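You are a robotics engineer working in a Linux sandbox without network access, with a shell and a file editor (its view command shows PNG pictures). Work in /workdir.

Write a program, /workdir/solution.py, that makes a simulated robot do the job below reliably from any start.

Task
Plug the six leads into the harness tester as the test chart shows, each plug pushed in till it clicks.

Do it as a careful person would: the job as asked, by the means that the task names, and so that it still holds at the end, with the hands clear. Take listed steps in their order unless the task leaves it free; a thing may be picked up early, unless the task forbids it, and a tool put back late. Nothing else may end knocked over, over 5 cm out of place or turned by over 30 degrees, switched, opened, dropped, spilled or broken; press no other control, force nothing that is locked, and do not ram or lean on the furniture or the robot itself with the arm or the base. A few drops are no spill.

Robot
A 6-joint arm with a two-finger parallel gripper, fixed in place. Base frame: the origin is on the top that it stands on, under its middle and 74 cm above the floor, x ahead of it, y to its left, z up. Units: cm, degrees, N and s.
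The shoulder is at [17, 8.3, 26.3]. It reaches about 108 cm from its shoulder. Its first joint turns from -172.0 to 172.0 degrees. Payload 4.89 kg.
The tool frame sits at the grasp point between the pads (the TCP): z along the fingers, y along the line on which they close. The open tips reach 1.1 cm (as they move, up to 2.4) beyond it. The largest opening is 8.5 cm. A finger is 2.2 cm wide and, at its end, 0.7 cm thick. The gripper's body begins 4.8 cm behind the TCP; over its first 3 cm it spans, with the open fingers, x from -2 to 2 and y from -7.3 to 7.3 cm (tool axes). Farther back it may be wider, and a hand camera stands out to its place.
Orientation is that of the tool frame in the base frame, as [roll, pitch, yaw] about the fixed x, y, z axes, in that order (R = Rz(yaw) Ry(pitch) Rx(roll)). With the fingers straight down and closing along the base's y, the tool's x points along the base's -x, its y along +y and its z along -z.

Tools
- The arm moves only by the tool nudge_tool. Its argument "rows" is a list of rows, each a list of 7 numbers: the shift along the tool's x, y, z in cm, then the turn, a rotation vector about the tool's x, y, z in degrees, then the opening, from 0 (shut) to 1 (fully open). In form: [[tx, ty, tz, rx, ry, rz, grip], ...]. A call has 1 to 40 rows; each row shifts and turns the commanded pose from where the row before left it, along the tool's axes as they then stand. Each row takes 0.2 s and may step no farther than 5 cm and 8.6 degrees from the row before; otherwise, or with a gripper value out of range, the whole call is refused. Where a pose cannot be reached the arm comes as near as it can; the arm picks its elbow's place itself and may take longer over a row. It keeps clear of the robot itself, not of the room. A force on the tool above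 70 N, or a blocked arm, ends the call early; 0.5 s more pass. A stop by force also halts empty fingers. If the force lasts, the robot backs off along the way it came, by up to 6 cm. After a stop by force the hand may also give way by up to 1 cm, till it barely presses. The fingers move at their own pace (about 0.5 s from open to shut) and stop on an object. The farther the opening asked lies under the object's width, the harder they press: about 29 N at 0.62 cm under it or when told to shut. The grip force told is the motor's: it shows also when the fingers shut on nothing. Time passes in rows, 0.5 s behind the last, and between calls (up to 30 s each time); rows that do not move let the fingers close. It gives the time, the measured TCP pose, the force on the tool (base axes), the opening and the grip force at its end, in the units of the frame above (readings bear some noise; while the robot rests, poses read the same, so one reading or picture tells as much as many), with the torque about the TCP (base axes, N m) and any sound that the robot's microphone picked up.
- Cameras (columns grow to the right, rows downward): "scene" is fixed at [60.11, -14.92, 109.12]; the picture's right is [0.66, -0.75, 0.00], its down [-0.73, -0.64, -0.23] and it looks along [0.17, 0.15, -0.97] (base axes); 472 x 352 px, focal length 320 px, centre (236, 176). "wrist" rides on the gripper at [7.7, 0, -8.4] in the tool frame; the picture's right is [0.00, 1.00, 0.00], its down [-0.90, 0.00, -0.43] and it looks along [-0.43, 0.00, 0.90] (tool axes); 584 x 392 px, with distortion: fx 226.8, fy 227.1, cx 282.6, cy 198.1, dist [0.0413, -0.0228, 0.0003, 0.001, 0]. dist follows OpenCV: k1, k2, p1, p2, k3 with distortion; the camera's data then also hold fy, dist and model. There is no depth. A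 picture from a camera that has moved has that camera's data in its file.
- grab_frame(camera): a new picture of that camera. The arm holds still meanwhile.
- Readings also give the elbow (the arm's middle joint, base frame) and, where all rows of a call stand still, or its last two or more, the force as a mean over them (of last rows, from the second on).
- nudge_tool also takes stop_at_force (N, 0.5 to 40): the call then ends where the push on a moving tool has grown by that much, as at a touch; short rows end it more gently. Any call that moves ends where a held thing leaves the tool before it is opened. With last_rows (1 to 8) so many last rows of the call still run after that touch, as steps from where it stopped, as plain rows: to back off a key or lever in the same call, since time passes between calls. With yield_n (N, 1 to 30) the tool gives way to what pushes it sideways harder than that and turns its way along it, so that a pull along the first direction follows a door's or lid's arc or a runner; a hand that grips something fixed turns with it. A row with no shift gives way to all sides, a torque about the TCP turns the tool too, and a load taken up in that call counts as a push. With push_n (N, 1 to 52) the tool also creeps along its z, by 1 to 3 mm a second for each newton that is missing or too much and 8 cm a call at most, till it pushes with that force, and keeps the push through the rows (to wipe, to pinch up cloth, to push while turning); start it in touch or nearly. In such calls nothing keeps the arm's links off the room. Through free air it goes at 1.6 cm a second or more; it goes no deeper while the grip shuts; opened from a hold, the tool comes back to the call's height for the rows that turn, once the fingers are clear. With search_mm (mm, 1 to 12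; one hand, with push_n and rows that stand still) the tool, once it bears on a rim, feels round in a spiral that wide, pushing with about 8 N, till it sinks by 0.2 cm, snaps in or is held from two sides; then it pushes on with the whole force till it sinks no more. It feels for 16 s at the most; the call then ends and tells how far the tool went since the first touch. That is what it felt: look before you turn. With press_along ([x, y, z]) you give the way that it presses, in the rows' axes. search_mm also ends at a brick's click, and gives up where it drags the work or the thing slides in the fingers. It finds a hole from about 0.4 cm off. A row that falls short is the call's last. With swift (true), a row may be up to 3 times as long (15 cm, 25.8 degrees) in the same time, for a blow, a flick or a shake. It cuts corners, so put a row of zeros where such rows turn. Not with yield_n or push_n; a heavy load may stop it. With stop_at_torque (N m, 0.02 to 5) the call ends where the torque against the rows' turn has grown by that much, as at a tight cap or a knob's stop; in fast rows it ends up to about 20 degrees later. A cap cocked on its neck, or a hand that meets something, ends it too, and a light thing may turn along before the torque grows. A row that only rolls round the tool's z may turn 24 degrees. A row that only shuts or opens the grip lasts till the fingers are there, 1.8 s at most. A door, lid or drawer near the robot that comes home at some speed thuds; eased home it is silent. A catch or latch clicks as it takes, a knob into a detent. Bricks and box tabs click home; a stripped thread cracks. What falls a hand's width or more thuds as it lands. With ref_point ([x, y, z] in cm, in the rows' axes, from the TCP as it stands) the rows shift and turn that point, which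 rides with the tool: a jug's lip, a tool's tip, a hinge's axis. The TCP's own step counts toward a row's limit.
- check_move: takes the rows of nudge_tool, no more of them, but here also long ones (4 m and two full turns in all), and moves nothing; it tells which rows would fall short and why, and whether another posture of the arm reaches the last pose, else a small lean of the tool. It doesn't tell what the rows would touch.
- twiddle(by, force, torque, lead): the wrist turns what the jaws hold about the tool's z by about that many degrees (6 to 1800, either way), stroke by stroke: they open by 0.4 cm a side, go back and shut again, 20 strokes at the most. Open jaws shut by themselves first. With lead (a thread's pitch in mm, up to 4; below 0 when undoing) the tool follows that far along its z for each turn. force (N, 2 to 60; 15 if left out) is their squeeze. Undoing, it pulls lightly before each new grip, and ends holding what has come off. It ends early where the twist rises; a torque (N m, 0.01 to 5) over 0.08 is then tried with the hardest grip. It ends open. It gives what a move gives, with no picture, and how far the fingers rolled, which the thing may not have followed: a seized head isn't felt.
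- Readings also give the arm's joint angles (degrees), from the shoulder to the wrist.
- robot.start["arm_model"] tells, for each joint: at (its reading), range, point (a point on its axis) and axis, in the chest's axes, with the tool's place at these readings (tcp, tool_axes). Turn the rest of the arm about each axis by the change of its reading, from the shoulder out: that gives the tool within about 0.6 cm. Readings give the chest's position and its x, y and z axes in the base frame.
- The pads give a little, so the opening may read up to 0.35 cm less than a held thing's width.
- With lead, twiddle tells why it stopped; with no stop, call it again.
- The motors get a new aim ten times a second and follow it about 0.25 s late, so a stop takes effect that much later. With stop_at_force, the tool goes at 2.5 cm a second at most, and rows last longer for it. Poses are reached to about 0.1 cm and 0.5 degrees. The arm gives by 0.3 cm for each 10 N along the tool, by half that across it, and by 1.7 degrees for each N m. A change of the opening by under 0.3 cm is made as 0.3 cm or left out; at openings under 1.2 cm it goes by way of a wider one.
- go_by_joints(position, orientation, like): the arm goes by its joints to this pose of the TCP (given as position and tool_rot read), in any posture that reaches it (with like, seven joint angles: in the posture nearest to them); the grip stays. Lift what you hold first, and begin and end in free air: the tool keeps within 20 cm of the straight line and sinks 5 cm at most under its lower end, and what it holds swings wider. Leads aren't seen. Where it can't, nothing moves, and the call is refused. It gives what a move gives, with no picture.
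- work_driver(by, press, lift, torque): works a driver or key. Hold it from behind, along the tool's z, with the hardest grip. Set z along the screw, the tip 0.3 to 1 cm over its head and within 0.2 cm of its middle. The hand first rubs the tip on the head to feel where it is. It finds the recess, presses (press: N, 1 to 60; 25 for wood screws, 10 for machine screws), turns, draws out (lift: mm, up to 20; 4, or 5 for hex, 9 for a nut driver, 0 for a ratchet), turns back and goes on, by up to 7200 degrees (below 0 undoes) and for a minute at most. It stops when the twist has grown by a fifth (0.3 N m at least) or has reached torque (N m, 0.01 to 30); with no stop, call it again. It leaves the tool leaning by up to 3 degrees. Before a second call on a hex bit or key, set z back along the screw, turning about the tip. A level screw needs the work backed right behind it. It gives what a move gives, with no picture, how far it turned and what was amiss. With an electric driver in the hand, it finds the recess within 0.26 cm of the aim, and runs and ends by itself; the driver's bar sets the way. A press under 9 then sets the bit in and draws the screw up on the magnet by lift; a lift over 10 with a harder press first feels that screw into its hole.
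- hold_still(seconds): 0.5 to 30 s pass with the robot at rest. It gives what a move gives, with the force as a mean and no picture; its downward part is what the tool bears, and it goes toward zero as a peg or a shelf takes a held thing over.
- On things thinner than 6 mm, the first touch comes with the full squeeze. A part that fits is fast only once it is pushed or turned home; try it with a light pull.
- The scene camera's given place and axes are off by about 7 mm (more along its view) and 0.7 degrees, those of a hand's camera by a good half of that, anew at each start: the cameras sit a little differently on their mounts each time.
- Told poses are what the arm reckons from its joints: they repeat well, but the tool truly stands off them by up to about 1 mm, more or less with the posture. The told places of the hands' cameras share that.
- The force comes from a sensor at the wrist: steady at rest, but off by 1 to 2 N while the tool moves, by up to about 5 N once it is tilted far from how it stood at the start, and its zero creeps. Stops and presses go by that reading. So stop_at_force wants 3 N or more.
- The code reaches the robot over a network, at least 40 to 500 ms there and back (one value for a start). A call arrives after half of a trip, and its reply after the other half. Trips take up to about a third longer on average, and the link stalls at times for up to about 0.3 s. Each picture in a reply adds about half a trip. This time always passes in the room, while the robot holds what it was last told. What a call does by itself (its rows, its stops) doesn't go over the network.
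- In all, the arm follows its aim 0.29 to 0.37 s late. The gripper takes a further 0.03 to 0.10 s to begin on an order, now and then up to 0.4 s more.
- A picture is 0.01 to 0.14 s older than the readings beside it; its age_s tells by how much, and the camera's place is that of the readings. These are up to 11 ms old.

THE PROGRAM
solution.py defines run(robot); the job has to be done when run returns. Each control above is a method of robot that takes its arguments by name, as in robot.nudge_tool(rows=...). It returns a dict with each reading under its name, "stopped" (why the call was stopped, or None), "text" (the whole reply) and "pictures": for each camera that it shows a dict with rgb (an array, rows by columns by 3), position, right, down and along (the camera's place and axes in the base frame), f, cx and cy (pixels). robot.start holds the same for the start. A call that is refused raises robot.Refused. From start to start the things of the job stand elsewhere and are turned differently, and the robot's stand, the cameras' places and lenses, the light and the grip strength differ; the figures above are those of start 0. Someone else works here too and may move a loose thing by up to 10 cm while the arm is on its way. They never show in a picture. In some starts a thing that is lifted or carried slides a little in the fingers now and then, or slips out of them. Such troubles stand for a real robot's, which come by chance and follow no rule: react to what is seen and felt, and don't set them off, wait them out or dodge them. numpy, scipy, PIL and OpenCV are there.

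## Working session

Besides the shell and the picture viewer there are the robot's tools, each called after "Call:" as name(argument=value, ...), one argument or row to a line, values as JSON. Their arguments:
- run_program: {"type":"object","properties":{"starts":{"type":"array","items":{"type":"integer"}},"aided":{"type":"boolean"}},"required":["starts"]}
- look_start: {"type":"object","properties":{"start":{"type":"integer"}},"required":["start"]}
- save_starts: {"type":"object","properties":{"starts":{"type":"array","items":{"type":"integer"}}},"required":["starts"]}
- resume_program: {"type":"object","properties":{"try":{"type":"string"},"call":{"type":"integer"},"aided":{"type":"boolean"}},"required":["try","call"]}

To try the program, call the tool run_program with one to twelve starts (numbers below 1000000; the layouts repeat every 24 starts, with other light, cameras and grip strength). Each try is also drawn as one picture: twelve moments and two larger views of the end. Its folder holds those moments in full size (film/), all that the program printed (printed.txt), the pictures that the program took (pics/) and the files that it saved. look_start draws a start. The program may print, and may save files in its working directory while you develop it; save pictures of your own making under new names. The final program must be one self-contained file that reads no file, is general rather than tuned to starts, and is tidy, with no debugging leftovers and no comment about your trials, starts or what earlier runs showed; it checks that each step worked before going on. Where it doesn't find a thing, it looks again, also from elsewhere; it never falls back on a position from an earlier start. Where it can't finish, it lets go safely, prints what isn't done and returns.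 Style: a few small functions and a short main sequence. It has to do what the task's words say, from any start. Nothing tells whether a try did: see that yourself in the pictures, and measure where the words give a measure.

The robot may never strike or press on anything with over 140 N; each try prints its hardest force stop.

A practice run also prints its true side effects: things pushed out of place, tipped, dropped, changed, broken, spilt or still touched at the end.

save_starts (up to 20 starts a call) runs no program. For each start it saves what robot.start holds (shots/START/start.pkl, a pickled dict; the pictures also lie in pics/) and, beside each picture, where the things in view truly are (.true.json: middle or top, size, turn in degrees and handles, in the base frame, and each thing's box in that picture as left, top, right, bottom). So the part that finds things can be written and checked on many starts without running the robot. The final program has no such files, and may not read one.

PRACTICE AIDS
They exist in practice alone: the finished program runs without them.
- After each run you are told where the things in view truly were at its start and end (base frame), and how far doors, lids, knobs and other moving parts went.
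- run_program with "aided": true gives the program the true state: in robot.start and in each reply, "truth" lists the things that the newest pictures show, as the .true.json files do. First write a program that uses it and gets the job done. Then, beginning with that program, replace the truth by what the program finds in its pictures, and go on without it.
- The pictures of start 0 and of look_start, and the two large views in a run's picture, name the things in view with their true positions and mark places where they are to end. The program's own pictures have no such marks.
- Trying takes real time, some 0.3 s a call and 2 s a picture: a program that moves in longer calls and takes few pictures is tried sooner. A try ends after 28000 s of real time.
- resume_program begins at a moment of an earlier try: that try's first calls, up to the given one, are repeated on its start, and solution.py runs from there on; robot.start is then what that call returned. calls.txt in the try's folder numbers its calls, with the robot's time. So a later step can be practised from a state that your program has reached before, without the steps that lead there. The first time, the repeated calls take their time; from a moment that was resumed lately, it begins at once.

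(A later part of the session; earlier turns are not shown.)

View /workdir/runs/066_start1025/film.png

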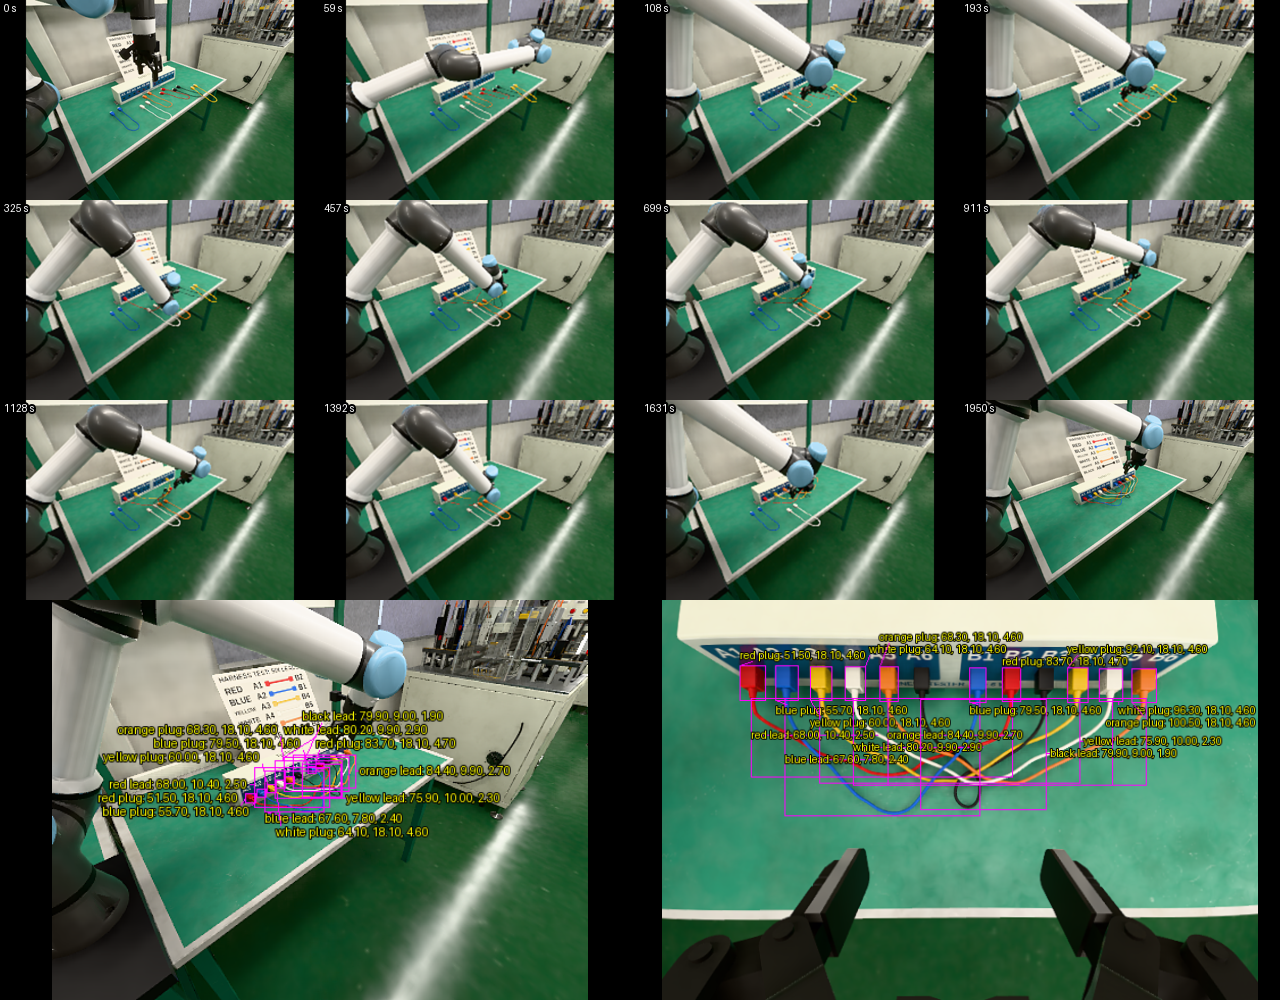

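```bash
cd /workdir && python - <<'E'
import glob,cv2,numpy as np
ims=[]
for s in range(1020,1032):
    f=sorted(glob.glob(f'runs/066_start{s}/pics/*_wrist.png'),key=lambda p:int(p.split('/')[-1].split('_')[0]))[-1]
    im=cv2.imread(f'runs/066_start{s}/film.png')[600:850,660:1260].copy()
    w=cv2.imread(f)[:250]
    cv2.putText(w,str(s),(5,240),0,.7,(255,0,255),2)
    ims.append(w)
cv2.imwrite('tmp/a.png',np.vstack([np.hstack(ims[i:i+3]) for i in range(0,12,3)]))
E
for s in $(seq 1020 1031); do echo $s $(grep -c snap runs/066_start$s/calls.txt) $(grep -c pop runs/066_start$s/calls.txt); done; tail -3 runs/066_start1025/calls.txt | cut -c1-300
```

```text
1020 0 0
1021 0 0
1022 0 0
1023 0 0
1024 0 0
1025 0 0
1026 0 0
1027 0 0
1028 0 0
1029 0 0
1030 0 0
1031 0 0
852 1945.2 s grab_frame
853 1948.3 s nudge_tool
854 1950.0 s nudge_tool
```

View /workdir/tmp/a.png

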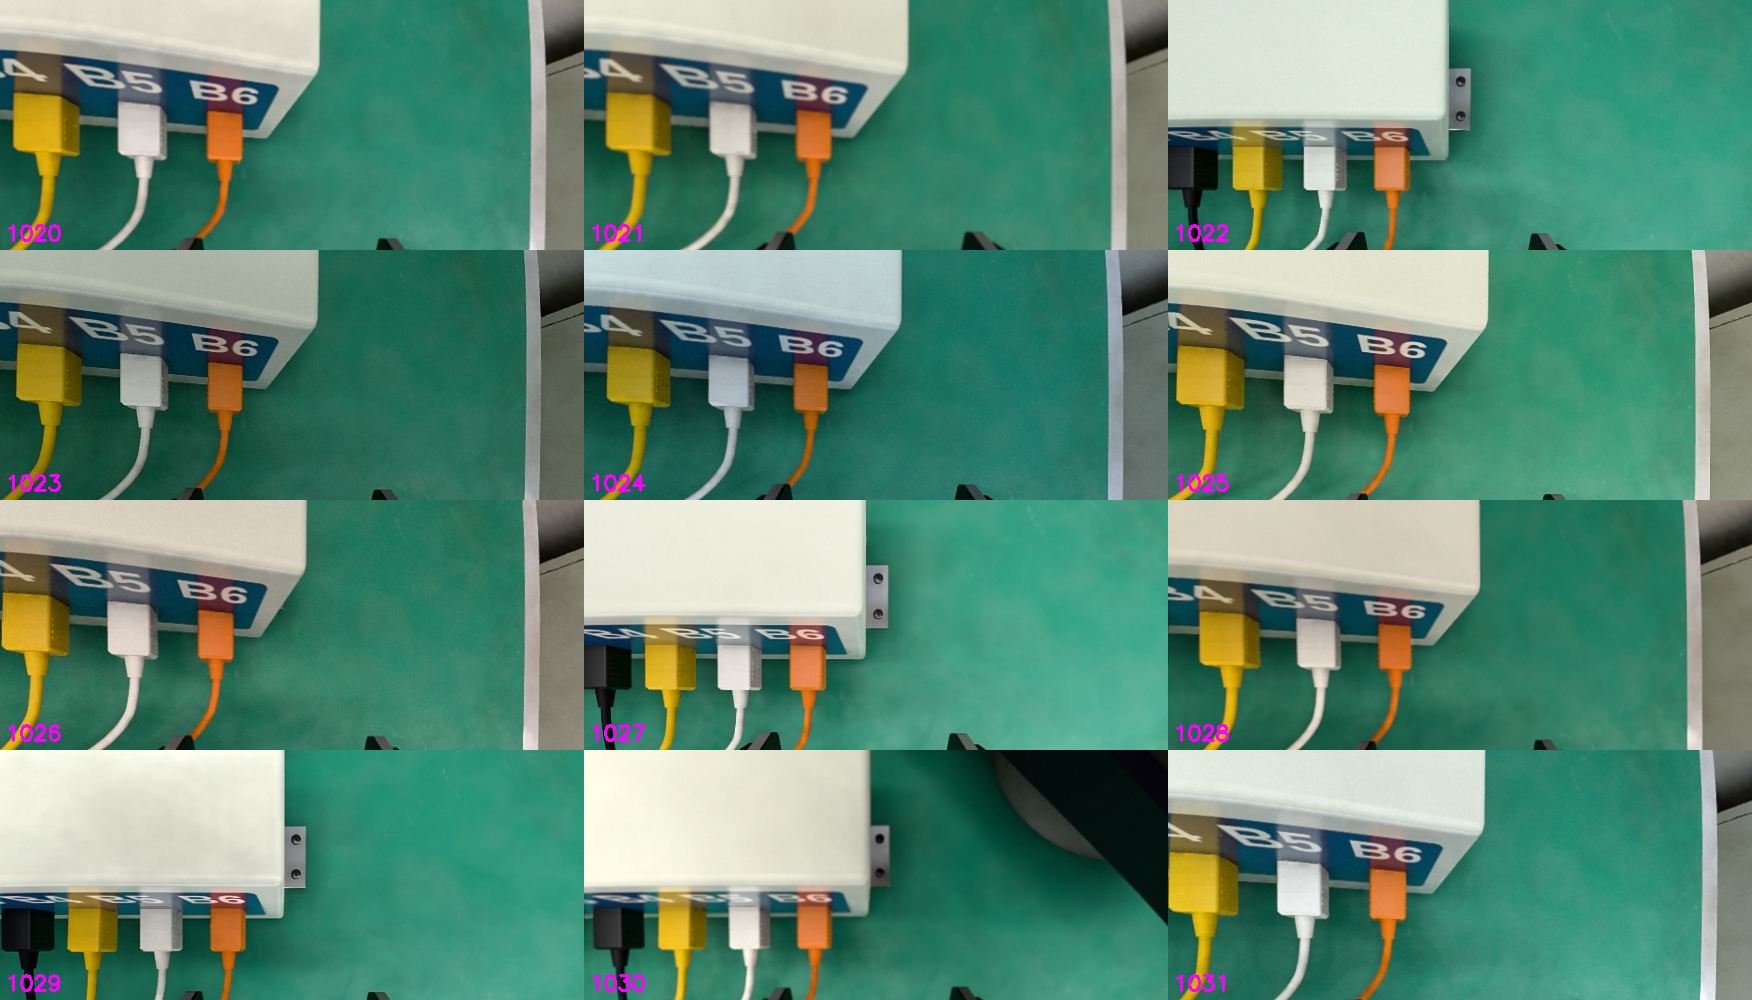

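```bash
cd /workdir && python - <<'E'
import glob,cv2,numpy as np
ims=[]
for s in range(1020,1032):
    w=cv2.imread(f'runs/066_start{s}/film.png')[600:850,660:1260].copy()
    cv2.putText(w,str(s),(5,240),0,.7,(255,0,255),2)
    ims.append(w)
cv2.imwrite('tmp/a.png',np.vstack([np.hstack(ims[i:i+3]) for i in range(0,12,3)]))
E
```

```text
(no output)
```

View /workdir/tmp/a.png

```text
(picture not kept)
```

```bash
cd /workdir && sed -n 420,900p solution.py
```

```text
def own_hand(pictures, white):
    """The pixels that the open hand covers: low in the picture, and never the bench."""
    free = np.any([colour_masks(p["rgb"], white)["bench"] for p in pictures], axis=0)
    free[:len(free) // 2] = True
    hand = cv2.morphologyEx(np.uint8(~free), cv2.MORPH_OPEN, np.ones((5, 5)))
    return cv2.dilate(hand, np.ones((9, 9))) > 0


def cover(pixels, grid, bloom=0.0):
    """How far each point of a grid lies inside the hull of some pixels, from 0 to 1."""
    hull = pixels[cv2.convexHull(np.float32(pixels), returnPoints=False)[:, 0]]
    normals = (np.roll(hull, -1, 0) - hull)[:, ::-1] * [1, -1]
    normals /= np.linalg.norm(normals, axis=1, keepdims=True) + 1e-9
    outside = (normals @ grid.T - (hull * normals).sum(1)[:, None]).max(0)
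    return np.clip(0.5 + (bloom - outside) / 2, 0, 1)


class Sight:
    """A view sorted by colour. What the hand, the tester and seated plugs cover is left out."""

    def __init__(self, view, white, hidden, seated=()):
        self.view = view
        pic = view.picture
        self.grid = np.stack(np.meshgrid(*map(np.arange, pic["rgb"].shape[1::-1])), -1).astype(float)
        lens = np.array([[pic["f"], 0, pic["cx"]], [0, pic["fy"], pic["cy"]], [0, 0, 1]])
        flat = cv2.undistortPoints(self.grid.reshape(-1, 1, 2), lens, np.array(pic["dist"])).reshape(self.grid.shape)
        rays = np.dstack([flat, np.ones(flat.shape[:2])]) @ view.axes.T
        front = view.place[1] - view.place[2] * rays[..., 1] / np.minimum(rays[..., 2], -1e-3)
        shown = ~hidden & (front > BENCH_FRONT) & (front < 20) & ((flat ** 2).sum(-1) < 2.2)
        boxes = [((-CASE_HALF - 0.4, -0.15, -1), (CASE_HALF + 0.4, 25, CASE_TOP + 0.3))]
        boxes += [(socket_place(name) - [1.2, 2.9, 1.1], socket_place(name) + [1.2, 0, 1.1]) for name in seated]
        for box in boxes:
            ends = [(np.array(corner) - view.place) / (rays + 1e-9) for corner in box]
            shown &= np.minimum(*ends).max(-1).clip(0) >= np.maximum(*ends).min(-1)
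        masks = colour_masks(pic["rgb"], white)
        masks.update({f"about {colour}": cv2.dilate(np.uint8(masks[colour]), np.ones((5, 5))) > 0 for colour in CHART},
                     shown=shown, clutter=~masks["bench"])
        self.masks = {name: cv2.GaussianBlur(np.float32(mask & shown), (0, 0), 0.7) for name, mask in masks.items()}

    def shows(self, name, points):
        """How much of a mask lies in line with each point."""
        pixels = self.view.pixels(points)
        return map_coordinates(self.masks[name], [pixels[..., 1], pixels[..., 0]], order=1)


class Patch:
    """The pixels of a sight around a plug, to compare poses of that plug with."""

    def __init__(self, sight, plug):
        self.view = view = sight.view
        middle = view.pixels(plug.place)
        half = 3.2 * view.picture["f"] / max((plug.place - view.place) @ view.axes[:, 2], 4.0)
        (left, top), (right, bottom) = np.maximum([middle - half, middle + half], 0).astype(int)
        step = 1 + int(half > 45)
        window = np.s_[top:bottom:step, left:right:step]
        self.grid = sight.grid[window].reshape(-1, 2)
        self.body, self.nose, bench, shown = (sight.masks[name][window].ravel()
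                                              for name in (plug.colour, "nose", "bench", "shown"))
        self.weight = np.maximum(np.minimum(self.body + self.nose + bench, 1), 0.25) * (shown > 0.9)
        self.pale = plug.colour == "white"

    def draw(self, plug, bloom):
        """How much the plug's body and its nose would cover each pixel."""
        body, boot, nose = (cover(self.view.pixels(plug.points(part)), self.grid, bloom) for part in (BODY, BOOT, NOSE))
        body = np.maximum(body, boot)
        if self.pale:
            return np.maximum(body, nose), self.nose
        if (self.view.place - plug.place) @ plug.axes[:, 1] > NOSE[0, 1]:
            return body * (1 - nose), nose
        return body, nose * (1 - body)

    def misses(self, plug, bloom):
        body, nose = self.draw(plug, bloom)
        return np.r_[self.weight * (body - self.body), 0.7 * self.weight * (nose - self.nose)]

    def match(self, plug, bloom):
        """About 0.9 where a plug lies just so, and under 0.5 where none does."""
        body, nose = self.draw(plug, bloom)
        near = cover(self.view.pixels(plug.points(corners(((-1.3, 1.3), (-2.2, 2.7), (-0.8, 0.8))))), self.grid)
        wrong = near * (abs(body - self.body) + 1.5 * np.maximum(nose - self.nose, 0))
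        return (self.weight * (body - wrong)).sum() / max(body.sum(), 30.0)


def fit_plug(sights, plug, free=("across", "along", "heading")):
    """Fit the named coordinates of a plug, and the pictures' bloom, to its outline in the sights."""
    patches = [Patch(sight, plug) for sight in sights]
    names = ("across", "along", "up", "heading", "roll", "pitch")
    spread = np.diag([1, 1, 1, 30, 30, 30.0])[[names.index(name) for name in free]]

    def moved(change):
        shift, swing = np.split(change[1:] @ spread, 2)
        return Plug(plug.colour, plug.points(shift), wrap(plug.angles + swing)), np.tanh(3 * change[0]) * ("up" in free)

    def misses(change):
        return np.concatenate([patch.misses(*moved(change)) for patch in patches] + [3 * change])

    fitted, bloom = moved(least_squares(misses, np.zeros(len(free) + 1), xtol=3e-3, ftol=2e-4, max_nfev=20).x)
    fitted.match = np.mean([patch.match(fitted, bloom) for patch in patches])
    return fitted


@functools.lru_cache
def plug_stencils(heading):
    """Weights for a lead's colour and for pale pixels that add up to 1 over a plug lying with this heading."""
    grid = np.stack(np.meshgrid(*[np.arange(-24, 25) * CELL] * 2), -1) @ turn("z", heading)[:2, :2]
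    x, y = abs(grid[..., 0]), grid[..., 1]
    body, nose = (x < 0.95) & (y > -1.2) & (y < 1.4), (x < 0.7) & (y > 1.5) & (y < 2.25)
    boot = (x < 0.3) & (y > -3.2) & (y < -1.2)
    bare = ((x > 0.6) & (x < 1.2) & (y > -2.8) & (y < -1.7)) | ((x < 0.7) & (y > 2.7) & (y < 3.3))
    own = 0.55 * body / body.sum() + 0.2 * boot / boot.sum() - 0.3 * bare / bare.sum()
    return np.float32(own), np.float32(0.25 * nose / nose.sum())


def guess_plugs(sight, colour, near, span):
    """Rough poses of up to four plugs within some span of a place."""
    xs, ys = np.array(near)[:2, None] + np.arange(-span - 3.6, span + 3.6, CELL)
    own = sight.view.flatten(sight.masks[colour], xs, ys, 1.2)
    rows, columns = np.nonzero(cv2.GaussianBlur(own, (0, 0), 0.6 / CELL)[24:-24, 24:-24] > 0.5)
    if not len(rows):
        return []
    xs, ys = xs[columns.min():columns.max() + 49], ys[rows.min():rows.max() + 49]
    flats = [sight.view.flatten(sight.masks[name], xs, ys, 1.2) for name in (colour, "nose")]
    headings = np.arange(-180, 180, 15)
    scores = np.array([sum(cv2.matchTemplate(flat, stencil, cv2.TM_CCORR)
                           for flat, stencil in zip(flats, plug_stencils(heading))) for heading in headings])
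    heading, y, x = np.meshgrid(headings, ys[24:-24], xs[24:-24], indexing="ij")
    guesses = []
    while len(guesses) < 4 and scores.max() > 0.5:
        at = np.unravel_index(scores.argmax(), scores.shape)
        guesses.append(Plug(colour, np.array([x[at], y[at], LYING_Z]), np.array([heading[at], 0.0, 0.0]), scores[at]))
        apart = np.hypot(x[0] - x[at], y[0] - y[at])
        scores[(apart < 1.4) & (abs(wrap(headings - heading[at])) < 100)[:, None, None]] = 0
        if guesses[-1].match > 0.85 and colour != "white":
            scores[:, apart < 1.4] = 0
    return guesses


def find_plugs(sight, colour):
    """The plugs of one colour that a sight shows on the bench."""
    guesses = guess_plugs(sight, colour, sight.view.place, 30.0)
    return distinct([fit_plug([sight], guess) for guess in guesses if abs(guess.place[0]) < BENCH_HALF])


def measure_plug(sights, plug):
    """A plug from close sights: lying flat, or raised and leaning where that fits clearly better."""
    guesses = [(guess, sight.view.place) for sight in sights for guess in guess_plugs(sight, plug.colour, plug.place, 2.2)]
    flats = distinct([fit_plug(sights, guess) for guess in [plug] + [guess for guess, _ in guesses]])
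    flats = sorted(flats, key=lambda flat: np.linalg.norm(flat.place - plug.place) - 3 * flat.match)[:1]
    if not flats or flats[0].match < 0.6:
        patches = [Patch(sight, plug) for sight in sights]
        lifted = [Plug(plug.colour, guess.place + rise * (eye - guess.place) / (eye[2] - LYING_Z), guess.angles)
                  for guess, eye in guesses for rise in np.arange(0, 4.1, 0.5)]
        start = max(lifted + flats, key=lambda guess: sum(patch.match(guess, 0) for patch in patches), default=plug)
    else:
        start = flats[0]
    leaning = fit_plug(sights, start, ("across", "along", "up", "heading", "roll", "pitch"))
    leaning.angles[1] *= abs(leaning.angles[1]) > 15
    leaning.place[2] = max(leaning.place[2] - 0.1, LYING_Z)
    is_raised = leaning.place[2] > LYING_Z + 0.3 or leaning.angles[1] != 0 or not -4.5 < leaning.angles[2] < 9
    return leaning if not flats or is_raised and leaning.match > flats[0].match + 0.02 else flats[0]


def distinct(plugs):
    """The best of some finds that are not the same plug, the clearest first."""
    kept = []
    for plug in sorted(plugs, key=lambda plug: -plug.match):
        if plug.match > 0.4 and all(np.linalg.norm(plug.place - other.place) > 1.6 for other in kept):
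            kept.append(plug)
    return kept


def socket_gap(sights, socket):
    """How far the rear edge of the plug in a socket lies behind that of a seated one, or None where it is empty."""
    gaps = np.arange(-0.85, 0.86, 0.03)
    top = [[(x, SEATED_Y + BODY[0, 1] - gap, 0.8) for x in np.linspace(-1.3, 1.3, 27)] for gap in gaps]
    seen = np.min([sight.shows(COLOUR_OF[socket], socket_place(socket) + top) for sight in sights], axis=0).mean(1)
    body = seen[:15].mean()
    return gaps[15:][np.argmax(np.r_[seen[15:-1], 0] < 0.7 * body)] if body > 0.4 else None


def socket_skew(sights, socket):
    """How far the boot of the plug in a socket stands off the socket's axis."""
    boot = lattice(((-0.9, 0.9), (-3.9, -3.3), (0, 0)), (37, 5, 1))
    seen = sum(sight.shows(COLOUR_OF[socket], socket_place(socket) + boot) for sight in sights)
    return abs(seen @ boot[:, 0]) / max(seen.sum(), 1)


def trace_cable(sights, plug, length):
    """Points a centimetre apart on the cable behind a plug, each with its heading and how well it shows."""
    point = np.array([*plug.points([0, -2.2, 0])[:2], CABLE_Z])
    heading, bend, trail = plug.angles[0] + 180, 0.0, []
    for _ in range(length):
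        bends = np.arange(-40.0, 41.0, 4.0)
        ways = np.radians(heading + bends[:, None] * np.linspace(1, 1.4, 8))
        ahead = point + np.cumsum(0.25 * np.stack([-np.sin(ways), np.cos(ways), 0 * ways], -1), axis=1)
        seen = sum(s.shows(plug.colour, ahead) + 0.3 * s.shows("clutter", ahead) for s in sights)
        seen /= 1.3 * np.maximum(sum(s.shows("shown", ahead) for s in sights), 1)
        best = np.argmax(gaussian_filter1d(seen.mean(1), 1.5) - 0.002 * abs(bends - 0.6 * bend))
        point, bend = ahead[best, 3], bends[best]
        heading += bend
        trail.append((point, heading, seen[best, 2:5].mean()))
        if len(trail) > 4 and max(step[2] for step in trail[-5:]) < 0.35:
            break
    while trail and trail[-1][2] < 0.6:
        trail.pop()
    return trail


def clutter(sights, points, but=None):
    """The share of the points at which something may be, other than the lead of one colour."""
    bare = np.max([s.shows("bench", points) + (s.shows(f"about {but}", points) if but else 0) for s in sights], axis=0)
    return np.mean(np.max([s.shows("clutter", points) for s in sights], axis=0) * np.clip(1 - bare, 0, 1))


def course(sights, plugs):
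    """Close points along some plugs and along their cables, till past the middle of each."""
    lines = [[plug.points([0, y, 0]) for y in (1.2, -1.0)] + [point for point, _, _ in trace_cable(sights, plug, 23)]
             for plug in plugs]
    return np.concatenate([np.linspace(*pair, 10) for line in lines for pair in zip(line, line[1:])])


def compare_at(sights, at, lines):
    """Whether the first of two crossing lines of points keeps its colour better than the second, and how unlike they look."""
    view = max(sights, key=lambda s: s.shows("shown", at[None])[0] / np.linalg.norm(at - s.view.place)).view
    image, usual, close = np.float32(view.picture["rgb"]), [], []
    for line in lines:
        pixels, apart = np.float32(view.pixels(line)), np.linalg.norm(line - at, axis=1)
        tones = cv2.remap(image, pixels[None], None, cv2.INTER_LINEAR)[0]
        usual.append(np.median(tones[apart < 2.5], axis=0))
        close.append(tones[apart < 0.7] - usual[-1])
    difference = usual[1] - usual[0]
    return (close[0] @ difference).max() < (close[1] @ -difference).max(), np.linalg.norm(difference)


def crossings(sights, found, least_contrast=0):
    """The colours (upper, lower) at the crossings of the leads that some plugs belong to."""
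    courses = [(colour, course(sights, plugs)) for colour, plugs in found.items() if plugs]
    pairs = []
    for (one, line), (other, other_line) in itertools.combinations(courses, 2):
        apart = np.linalg.norm(line[:, None, :2] - other_line[:, :2], axis=2).min(1)
        while apart.min() < 0.12:
            at = line[apart.argmin()]
            is_upper, contrast = compare_at(sights, at, (line, other_line))
            if contrast >= least_contrast:
                pairs.append((one, other) if is_upper else (other, one))
            apart[np.linalg.norm(line - at, axis=1) < 1.5] = np.inf
    return pairs


def other_leads(sights, points, plug):
    """The share of the points at which all sights show the same lead, other than a plug's own; its nose does not count."""
    nose = np.max([cover(s.view.pixels(plug.points(NOSE)), s.view.pixels(points), 2.0) for s in sights], axis=0)
    shows = [np.min([s.shows(other, points) for s in sights], axis=0) * (1 - nose * (other == "white"))
             for other in CHART if other != plug.colour]
    return np.max(shows, axis=0).mean()


def is_straddled(sight, plug):
    """Whether another lead runs along over a plug's rear. Shadows there come out black, so black has to run all along."""
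    top = plug.points(lattice(((-0.8, 0.8), (-1.0, 0.6), (0.8, 0.8)), (17, 5, 1))).reshape(17, 5, 3)
    shares = {other: (sight.shows(other, top) * (1 - sight.shows(plug.colour, top))).mean(0) for other in CHART}
    return any(shares[other][:5 if other == "black" else 2].min() > 0.1 for other in CHART if other != plug.colour)


@functools.lru_cache
def cable_stencil(heading):
    """Weights for a lead's colour that add up to 1 over a piece of cable with this heading."""
    x, y = np.moveaxis(abs(np.stack(np.meshgrid(*[np.arange(-10, 11) * CELL] * 2), -1) @ turn("z", heading)[:2, :2]), -1, 0)
    line, flanks = (x < 0.16) & (y < 1.2), (x > 0.55) & (x < 0.85) & (y < 1.2)
    return np.float32(line / line.sum() - flanks / flanks.sum())


def cable_pieces(sights, colour):
    """Points about a centimetre apart at which the sights agree on a lead's cable, each with the cable's heading."""
    xs, ys = np.arange(-BENCH_HALF, BENCH_HALF, CELL), np.arange(BENCH_FRONT, 3, CELL)
    finds = []
    for z in np.arange(CABLE_Z, SOCKET_Z, 0.7):
        own, shown = (sum(s.view.flatten(s.masks[name], xs, ys, z) for s in sights) for name in (colour, "shown"))
        for heading in range(0, 180, 12):
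            scores = cv2.filter2D(own / np.maximum(shown, 2), -1, cable_stencil(heading)) - 0.03 * z
            finds += [(scores[row, column], xs[column], ys[row], z, heading) for row, column in np.argwhere(scores > 0.55)]
    finds, pieces = np.array(sorted(finds)).reshape(-1, 5), []
    while len(finds):
        pieces.append((finds[-1, 1:4], finds[-1, 4]))
        finds = finds[np.linalg.norm(finds[:, 1:3] - finds[-1, 1:3], axis=1) > 0.9]
    return pieces


# ---------------------------------------------------------------- getting about and looking

def lattice(box, counts):
    return np.array(list(itertools.product(*(np.linspace(*side, count) for side, count in zip(box, counts)))))


def both_sides(points):
    return np.vstack([points, points * [1, -1, 1]])


def raised(pose, height):
    return pose[0] + height * UP, pose[1]


def socket_span(colour):
    return np.linalg.norm(np.subtract(*map(socket_place, CHART[colour])))


def slack(colour, place):
    """How much cable is to spare when a lead runs from one of its sockets by way of some place to the other."""
    return CABLE_LENGTH - sum(np.linalg.norm(place - socket_place(name) + [0, 4, 0]) for name in CHART[colour])


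@functools.lru_cache
def hand_points(opening):
    """Points that fill the fingers, their links, the gripper's body and the camera, in the tool frame."""
    gap = opening / 2
    tip = TIP - 1.3 * (opening / FULL_OPEN) ** 2.5
    boxes = (((-1.1, 1.1), (gap, gap + 0.75), (0.5, tip)), ((-1.1, 1.1), (gap, gap + 1.3), (-2.7, 0.5)),
             ((-1.9, 1.9), (0, min(gap + 3.2, 7.3)), (-4.8, -2.7)), ((-2, 2), (0, min(gap + 4.8, 7.3)), (-7.8, -4.8)),
             ((-4, 4), (0, 6), (-22, -7.8)), ((4, 10.2), (0, 2.5), (-12, -6.5)))
    return both_sides(np.vstack([lattice(box, (3, 4, 4)) for box in boxes]))


class Bench:
    """The work place: what is plugged in, where the hand may go, and what the camera finds."""

    def __init__(self, arm):
        self.arm = arm
        self.seated = set()
        self.last_seen = {}
        self.loose = {}
        self.mirages = []
        self.landings = []
        self.rolled = []
        self.chance = np.random.default_rng(0)
        self.hub = {name: arm.reply[reading] for name, reading in
                    (("position", "position"), ("orientation", "tool_rot"), ("like", "joint angles"))}

    def open_sockets(self, colour):
        return [name for name in CHART[colour] if name not in self.seated]

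    def is_late(self):
        return self.arm.reply["clock"] > PATIENCE

    def loops_around(self, place):
        """The finished leads that hang around a place or close by it."""
        return [colour for colour, (left, right) in CHART.items() if not self.open_sockets(colour)
                and slack(colour, place) > -2.5 and socket_place(left)[0] - 2 < place[0] < socket_place(right)[0] + 2]

    def strains(self, start, end):
        """Whether a move would draw taut a finished lead that hangs around its start."""
        return any(slack(colour, end) < min(slack(colour, start) - 0.3, 1.0) for colour in self.loops_around(start))

    def would_loop(self, plug, place):
        """Whether moving a plug to some place takes it up to or across its lead's other plug, loose or seated."""
        seats = [(socket_place(name)[0], side) for name, side in zip(CHART[plug.colour], (1, -1)) if name in self.seated]
        if any(side * (place[0] - x) < min(side * (plug.place[0] - x), 2.0) for x, side in seats):
            return True
        sides = [(np.array([plug.place, place]) - other.place) @ other.axes[:, 0] for other in self.loose.get(plug.colour, ())
                 if 1.6 < np.linalg.norm(other.place - plug.place) < 14]
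        return any(after * np.sign(before) < min(abs(before), 3.5) for before, after in sides)

    def is_free(self, place, angles, opening, ignore_seated=False):
        """Whether the hand reaches this pose, clear of the robot, the bench, the tester, its chart and seated plugs."""
        points = place + hand_points(opening) @ hand_axes(angles).T
        if not self.arm.in_reach(place, angles) or np.hypot(*self.arm.from_shoulder(points).T[:2]).min() < BASE_ROOM:
            return False
        boxes = [((-CASE_HALF - 0.6, -0.4, 0), (CASE_HALF + 0.6, 25, CASE_TOP + 0.6)), ((-18, 8, 0), (18, 25, 60))]
        boxes += [(socket_place(name) - [half, length, half], socket_place(name) + [half, 0, half])
                  for name in self.seated for half, length in ((1.2, 2.9), (0.8, 5.3)) if not ignore_seated]
        return points[:, 2].min() > 0 and not any(((points > low) & (points < high)).all(1).any() for low, high in boxes)

    def is_open_way(self, path, opening, ignore_seated=False):
        """Whether the hand is free all along a path of poses."""
        return all(self.is_free(*pose, opening, ignore_seated) for pose in in_steps(path, 2.0, 10.0)[1:])

    def can_take(self, grasp, ignore_seated=False):
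        way = grasp.way_in()
        return self.is_free(*way[0], grasp.opening) and self.is_open_way(way, grasp.opening, ignore_seated)

    def times_tried(self, grasp):
        """How often the fingertips have come down in vain about where and how they would for this grasp."""
        tips, across = grasp.landing()
        return sum(np.linalg.norm(tips - old[0]) < 1.2 and abs(across @ old[1]) > 0.985 for old in self.landings)

    def travel(self, goal, opening):
        """Bring the empty hand to a pose above everything on the bench."""
        arm, start = self.arm, self.arm.pose()
        arm.opening = opening
        for between in ([], [HUB], [raised(start, 8), HUB], [raised(start, 8), HUB, raised(goal, 8)]):
            if self.is_open_way([start, *between, goal], opening):
                return arm.move(*between, goal)
        raise Trouble("there is no way to a pose")

    def go_home(self):
        """Bring the hand back to the hub; from an awkward posture, by the joints."""
        try:
            self.travel(HUB, FULL_OPEN)
        except Trouble:
            self.arm.shift(8 * UP, force=15)
            self.arm.reply = self.arm.call("go_by_joints", **self.hub)

    def look_from(self, camera, at_sockets=False):
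        """A sight straight down from this camera place, or from the nearest one that the arm reaches."""
        inward = np.array([-camera[0], -18 - camera[1], 0]) / max(np.hypot(camera[0], 18 + camera[1]), 1)
        for step in range(0, 30, 2):
            for angles in ((0, 0, 25), (0, -15, 25), (0, 15, 25), (0, 0, 40)):
                pose = camera + step * inward - hand_axes(angles) @ CAMERA, angles
                if self.is_free(*pose, FULL_OPEN):
                    self.travel(pose, FULL_OPEN)
                    return Sight(self.arm.look(), self.arm.white, self.arm.hand, () if at_sockets else self.seated)
        raise Trouble("there is no place to look from")

    def loose_plugs(self, colour, finds):
        """The likeliest of some finds, as many as the lead has loose plugs, and noted for the next search."""
        def belief(plug):
            return plug.match - 0.15 * sum(np.linalg.norm(plug.place - place) < 2 for place in self.mirages)

        plugs = self.loose[colour] = sorted(distinct(finds), key=belief, reverse=True)[:len(self.open_sockets(colour))]
        if plugs:
            self.last_seen[colour] = np.mean([plug.place for plug in plugs], axis=0)
        return plugs, len(plugs) == len(self.open_sockets(colour)) and belief(plugs[-1]) > 0.68

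    def find(self, colour):
        """The loose plugs of one colour; looks from place to place till it is sure of all of them or has been to all."""
        near, finds = self.last_seen.get(colour, HUB[0]), []
        first = (near[0], min(near[1] - 3, -8), 27)
        for camera in [first] + sorted(SURVEY, key=lambda camera: abs(camera[0] - first[0])):
            finds += find_plugs(self.look_from(np.array(camera, float)), colour)
            plugs, sure = self.loose_plugs(colour, finds)
            if sure:
                break
        return plugs

    def survey(self, colours):
        """The loose plugs that a sweep along the bench shows, by colour, and its sights."""
        side = 1 if self.arm.pose()[0][0] < 0 else -1
        sights = [self.look_from(np.array(camera, float)) for camera in sorted(SURVEY[:5])[::side]]
        return {colour: self.loose_plugs(colour, sum((find_plugs(sight, colour) for sight in sights), []))[0]
                for colour in colours}, sights

    def inspect(self, rough):
        """Measure a plug from both of its sides; gives the plug and the two sights."""
        across = turn("z", rough.angles[0])[:, 0]
        above = np.array([rough.place[0], min(rough.place[1] - 2, -4.5 - 6.5 * abs(across[1])), 20.0])
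        sights = [self.look_from(above + side * 6.5 * across) for side in (1, -1)]
        plug = measure_plug(sights, rough)
        if plug.match < 0.6:
            self.mirages.append(rough.place)
        return plug, sights

    def look_behind(self, plug):
        """Two wide sights of the bench behind a plug and toward the front."""
        behind = plug.points([0, -8, 0])
        middle = np.array([0.85 * behind[0], (behind[1] - 20) / 2, 26.0])
        return [self.look_from(middle + [side, 0, 0]) for side in (-5, 5)]

    def look_at_sockets(self, names):
        """By socket, how far the plug that sticks in it stands out and askew; empty ones are left out."""
        sights, gaps, skews = {}, {}, {}
        for name in sorted(names, key=lambda name: socket_place(name)[0]):
            stations = sorted(sorted((-28, -18, -9, 0, 9, 18, 28), key=lambda x: abs(x - socket_place(name)[0]))[:2])
            for x in stations:
                sights[x] = sights.get(x) or self.look_from(np.array([x, -2.5, 19.0]), at_sockets=True)
            pair = [sights[x] for x in stations]
            gap = socket_gap(pair, name)
            if gap is not None:
                gaps[name], skews[name] = gap, socket_skew(pair, name)
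        return gaps, skews


# ---------------------------------------------------------------- gripping

@dataclass
class Grasp:
    """A pose of the hand, its opening and the plug that it takes. A run-up along the plug clears what lies on it."""
    place: np.ndarray
    angles: np.ndarray
    opening: float
    plug: Plug
    run_up: float = 0.0
```

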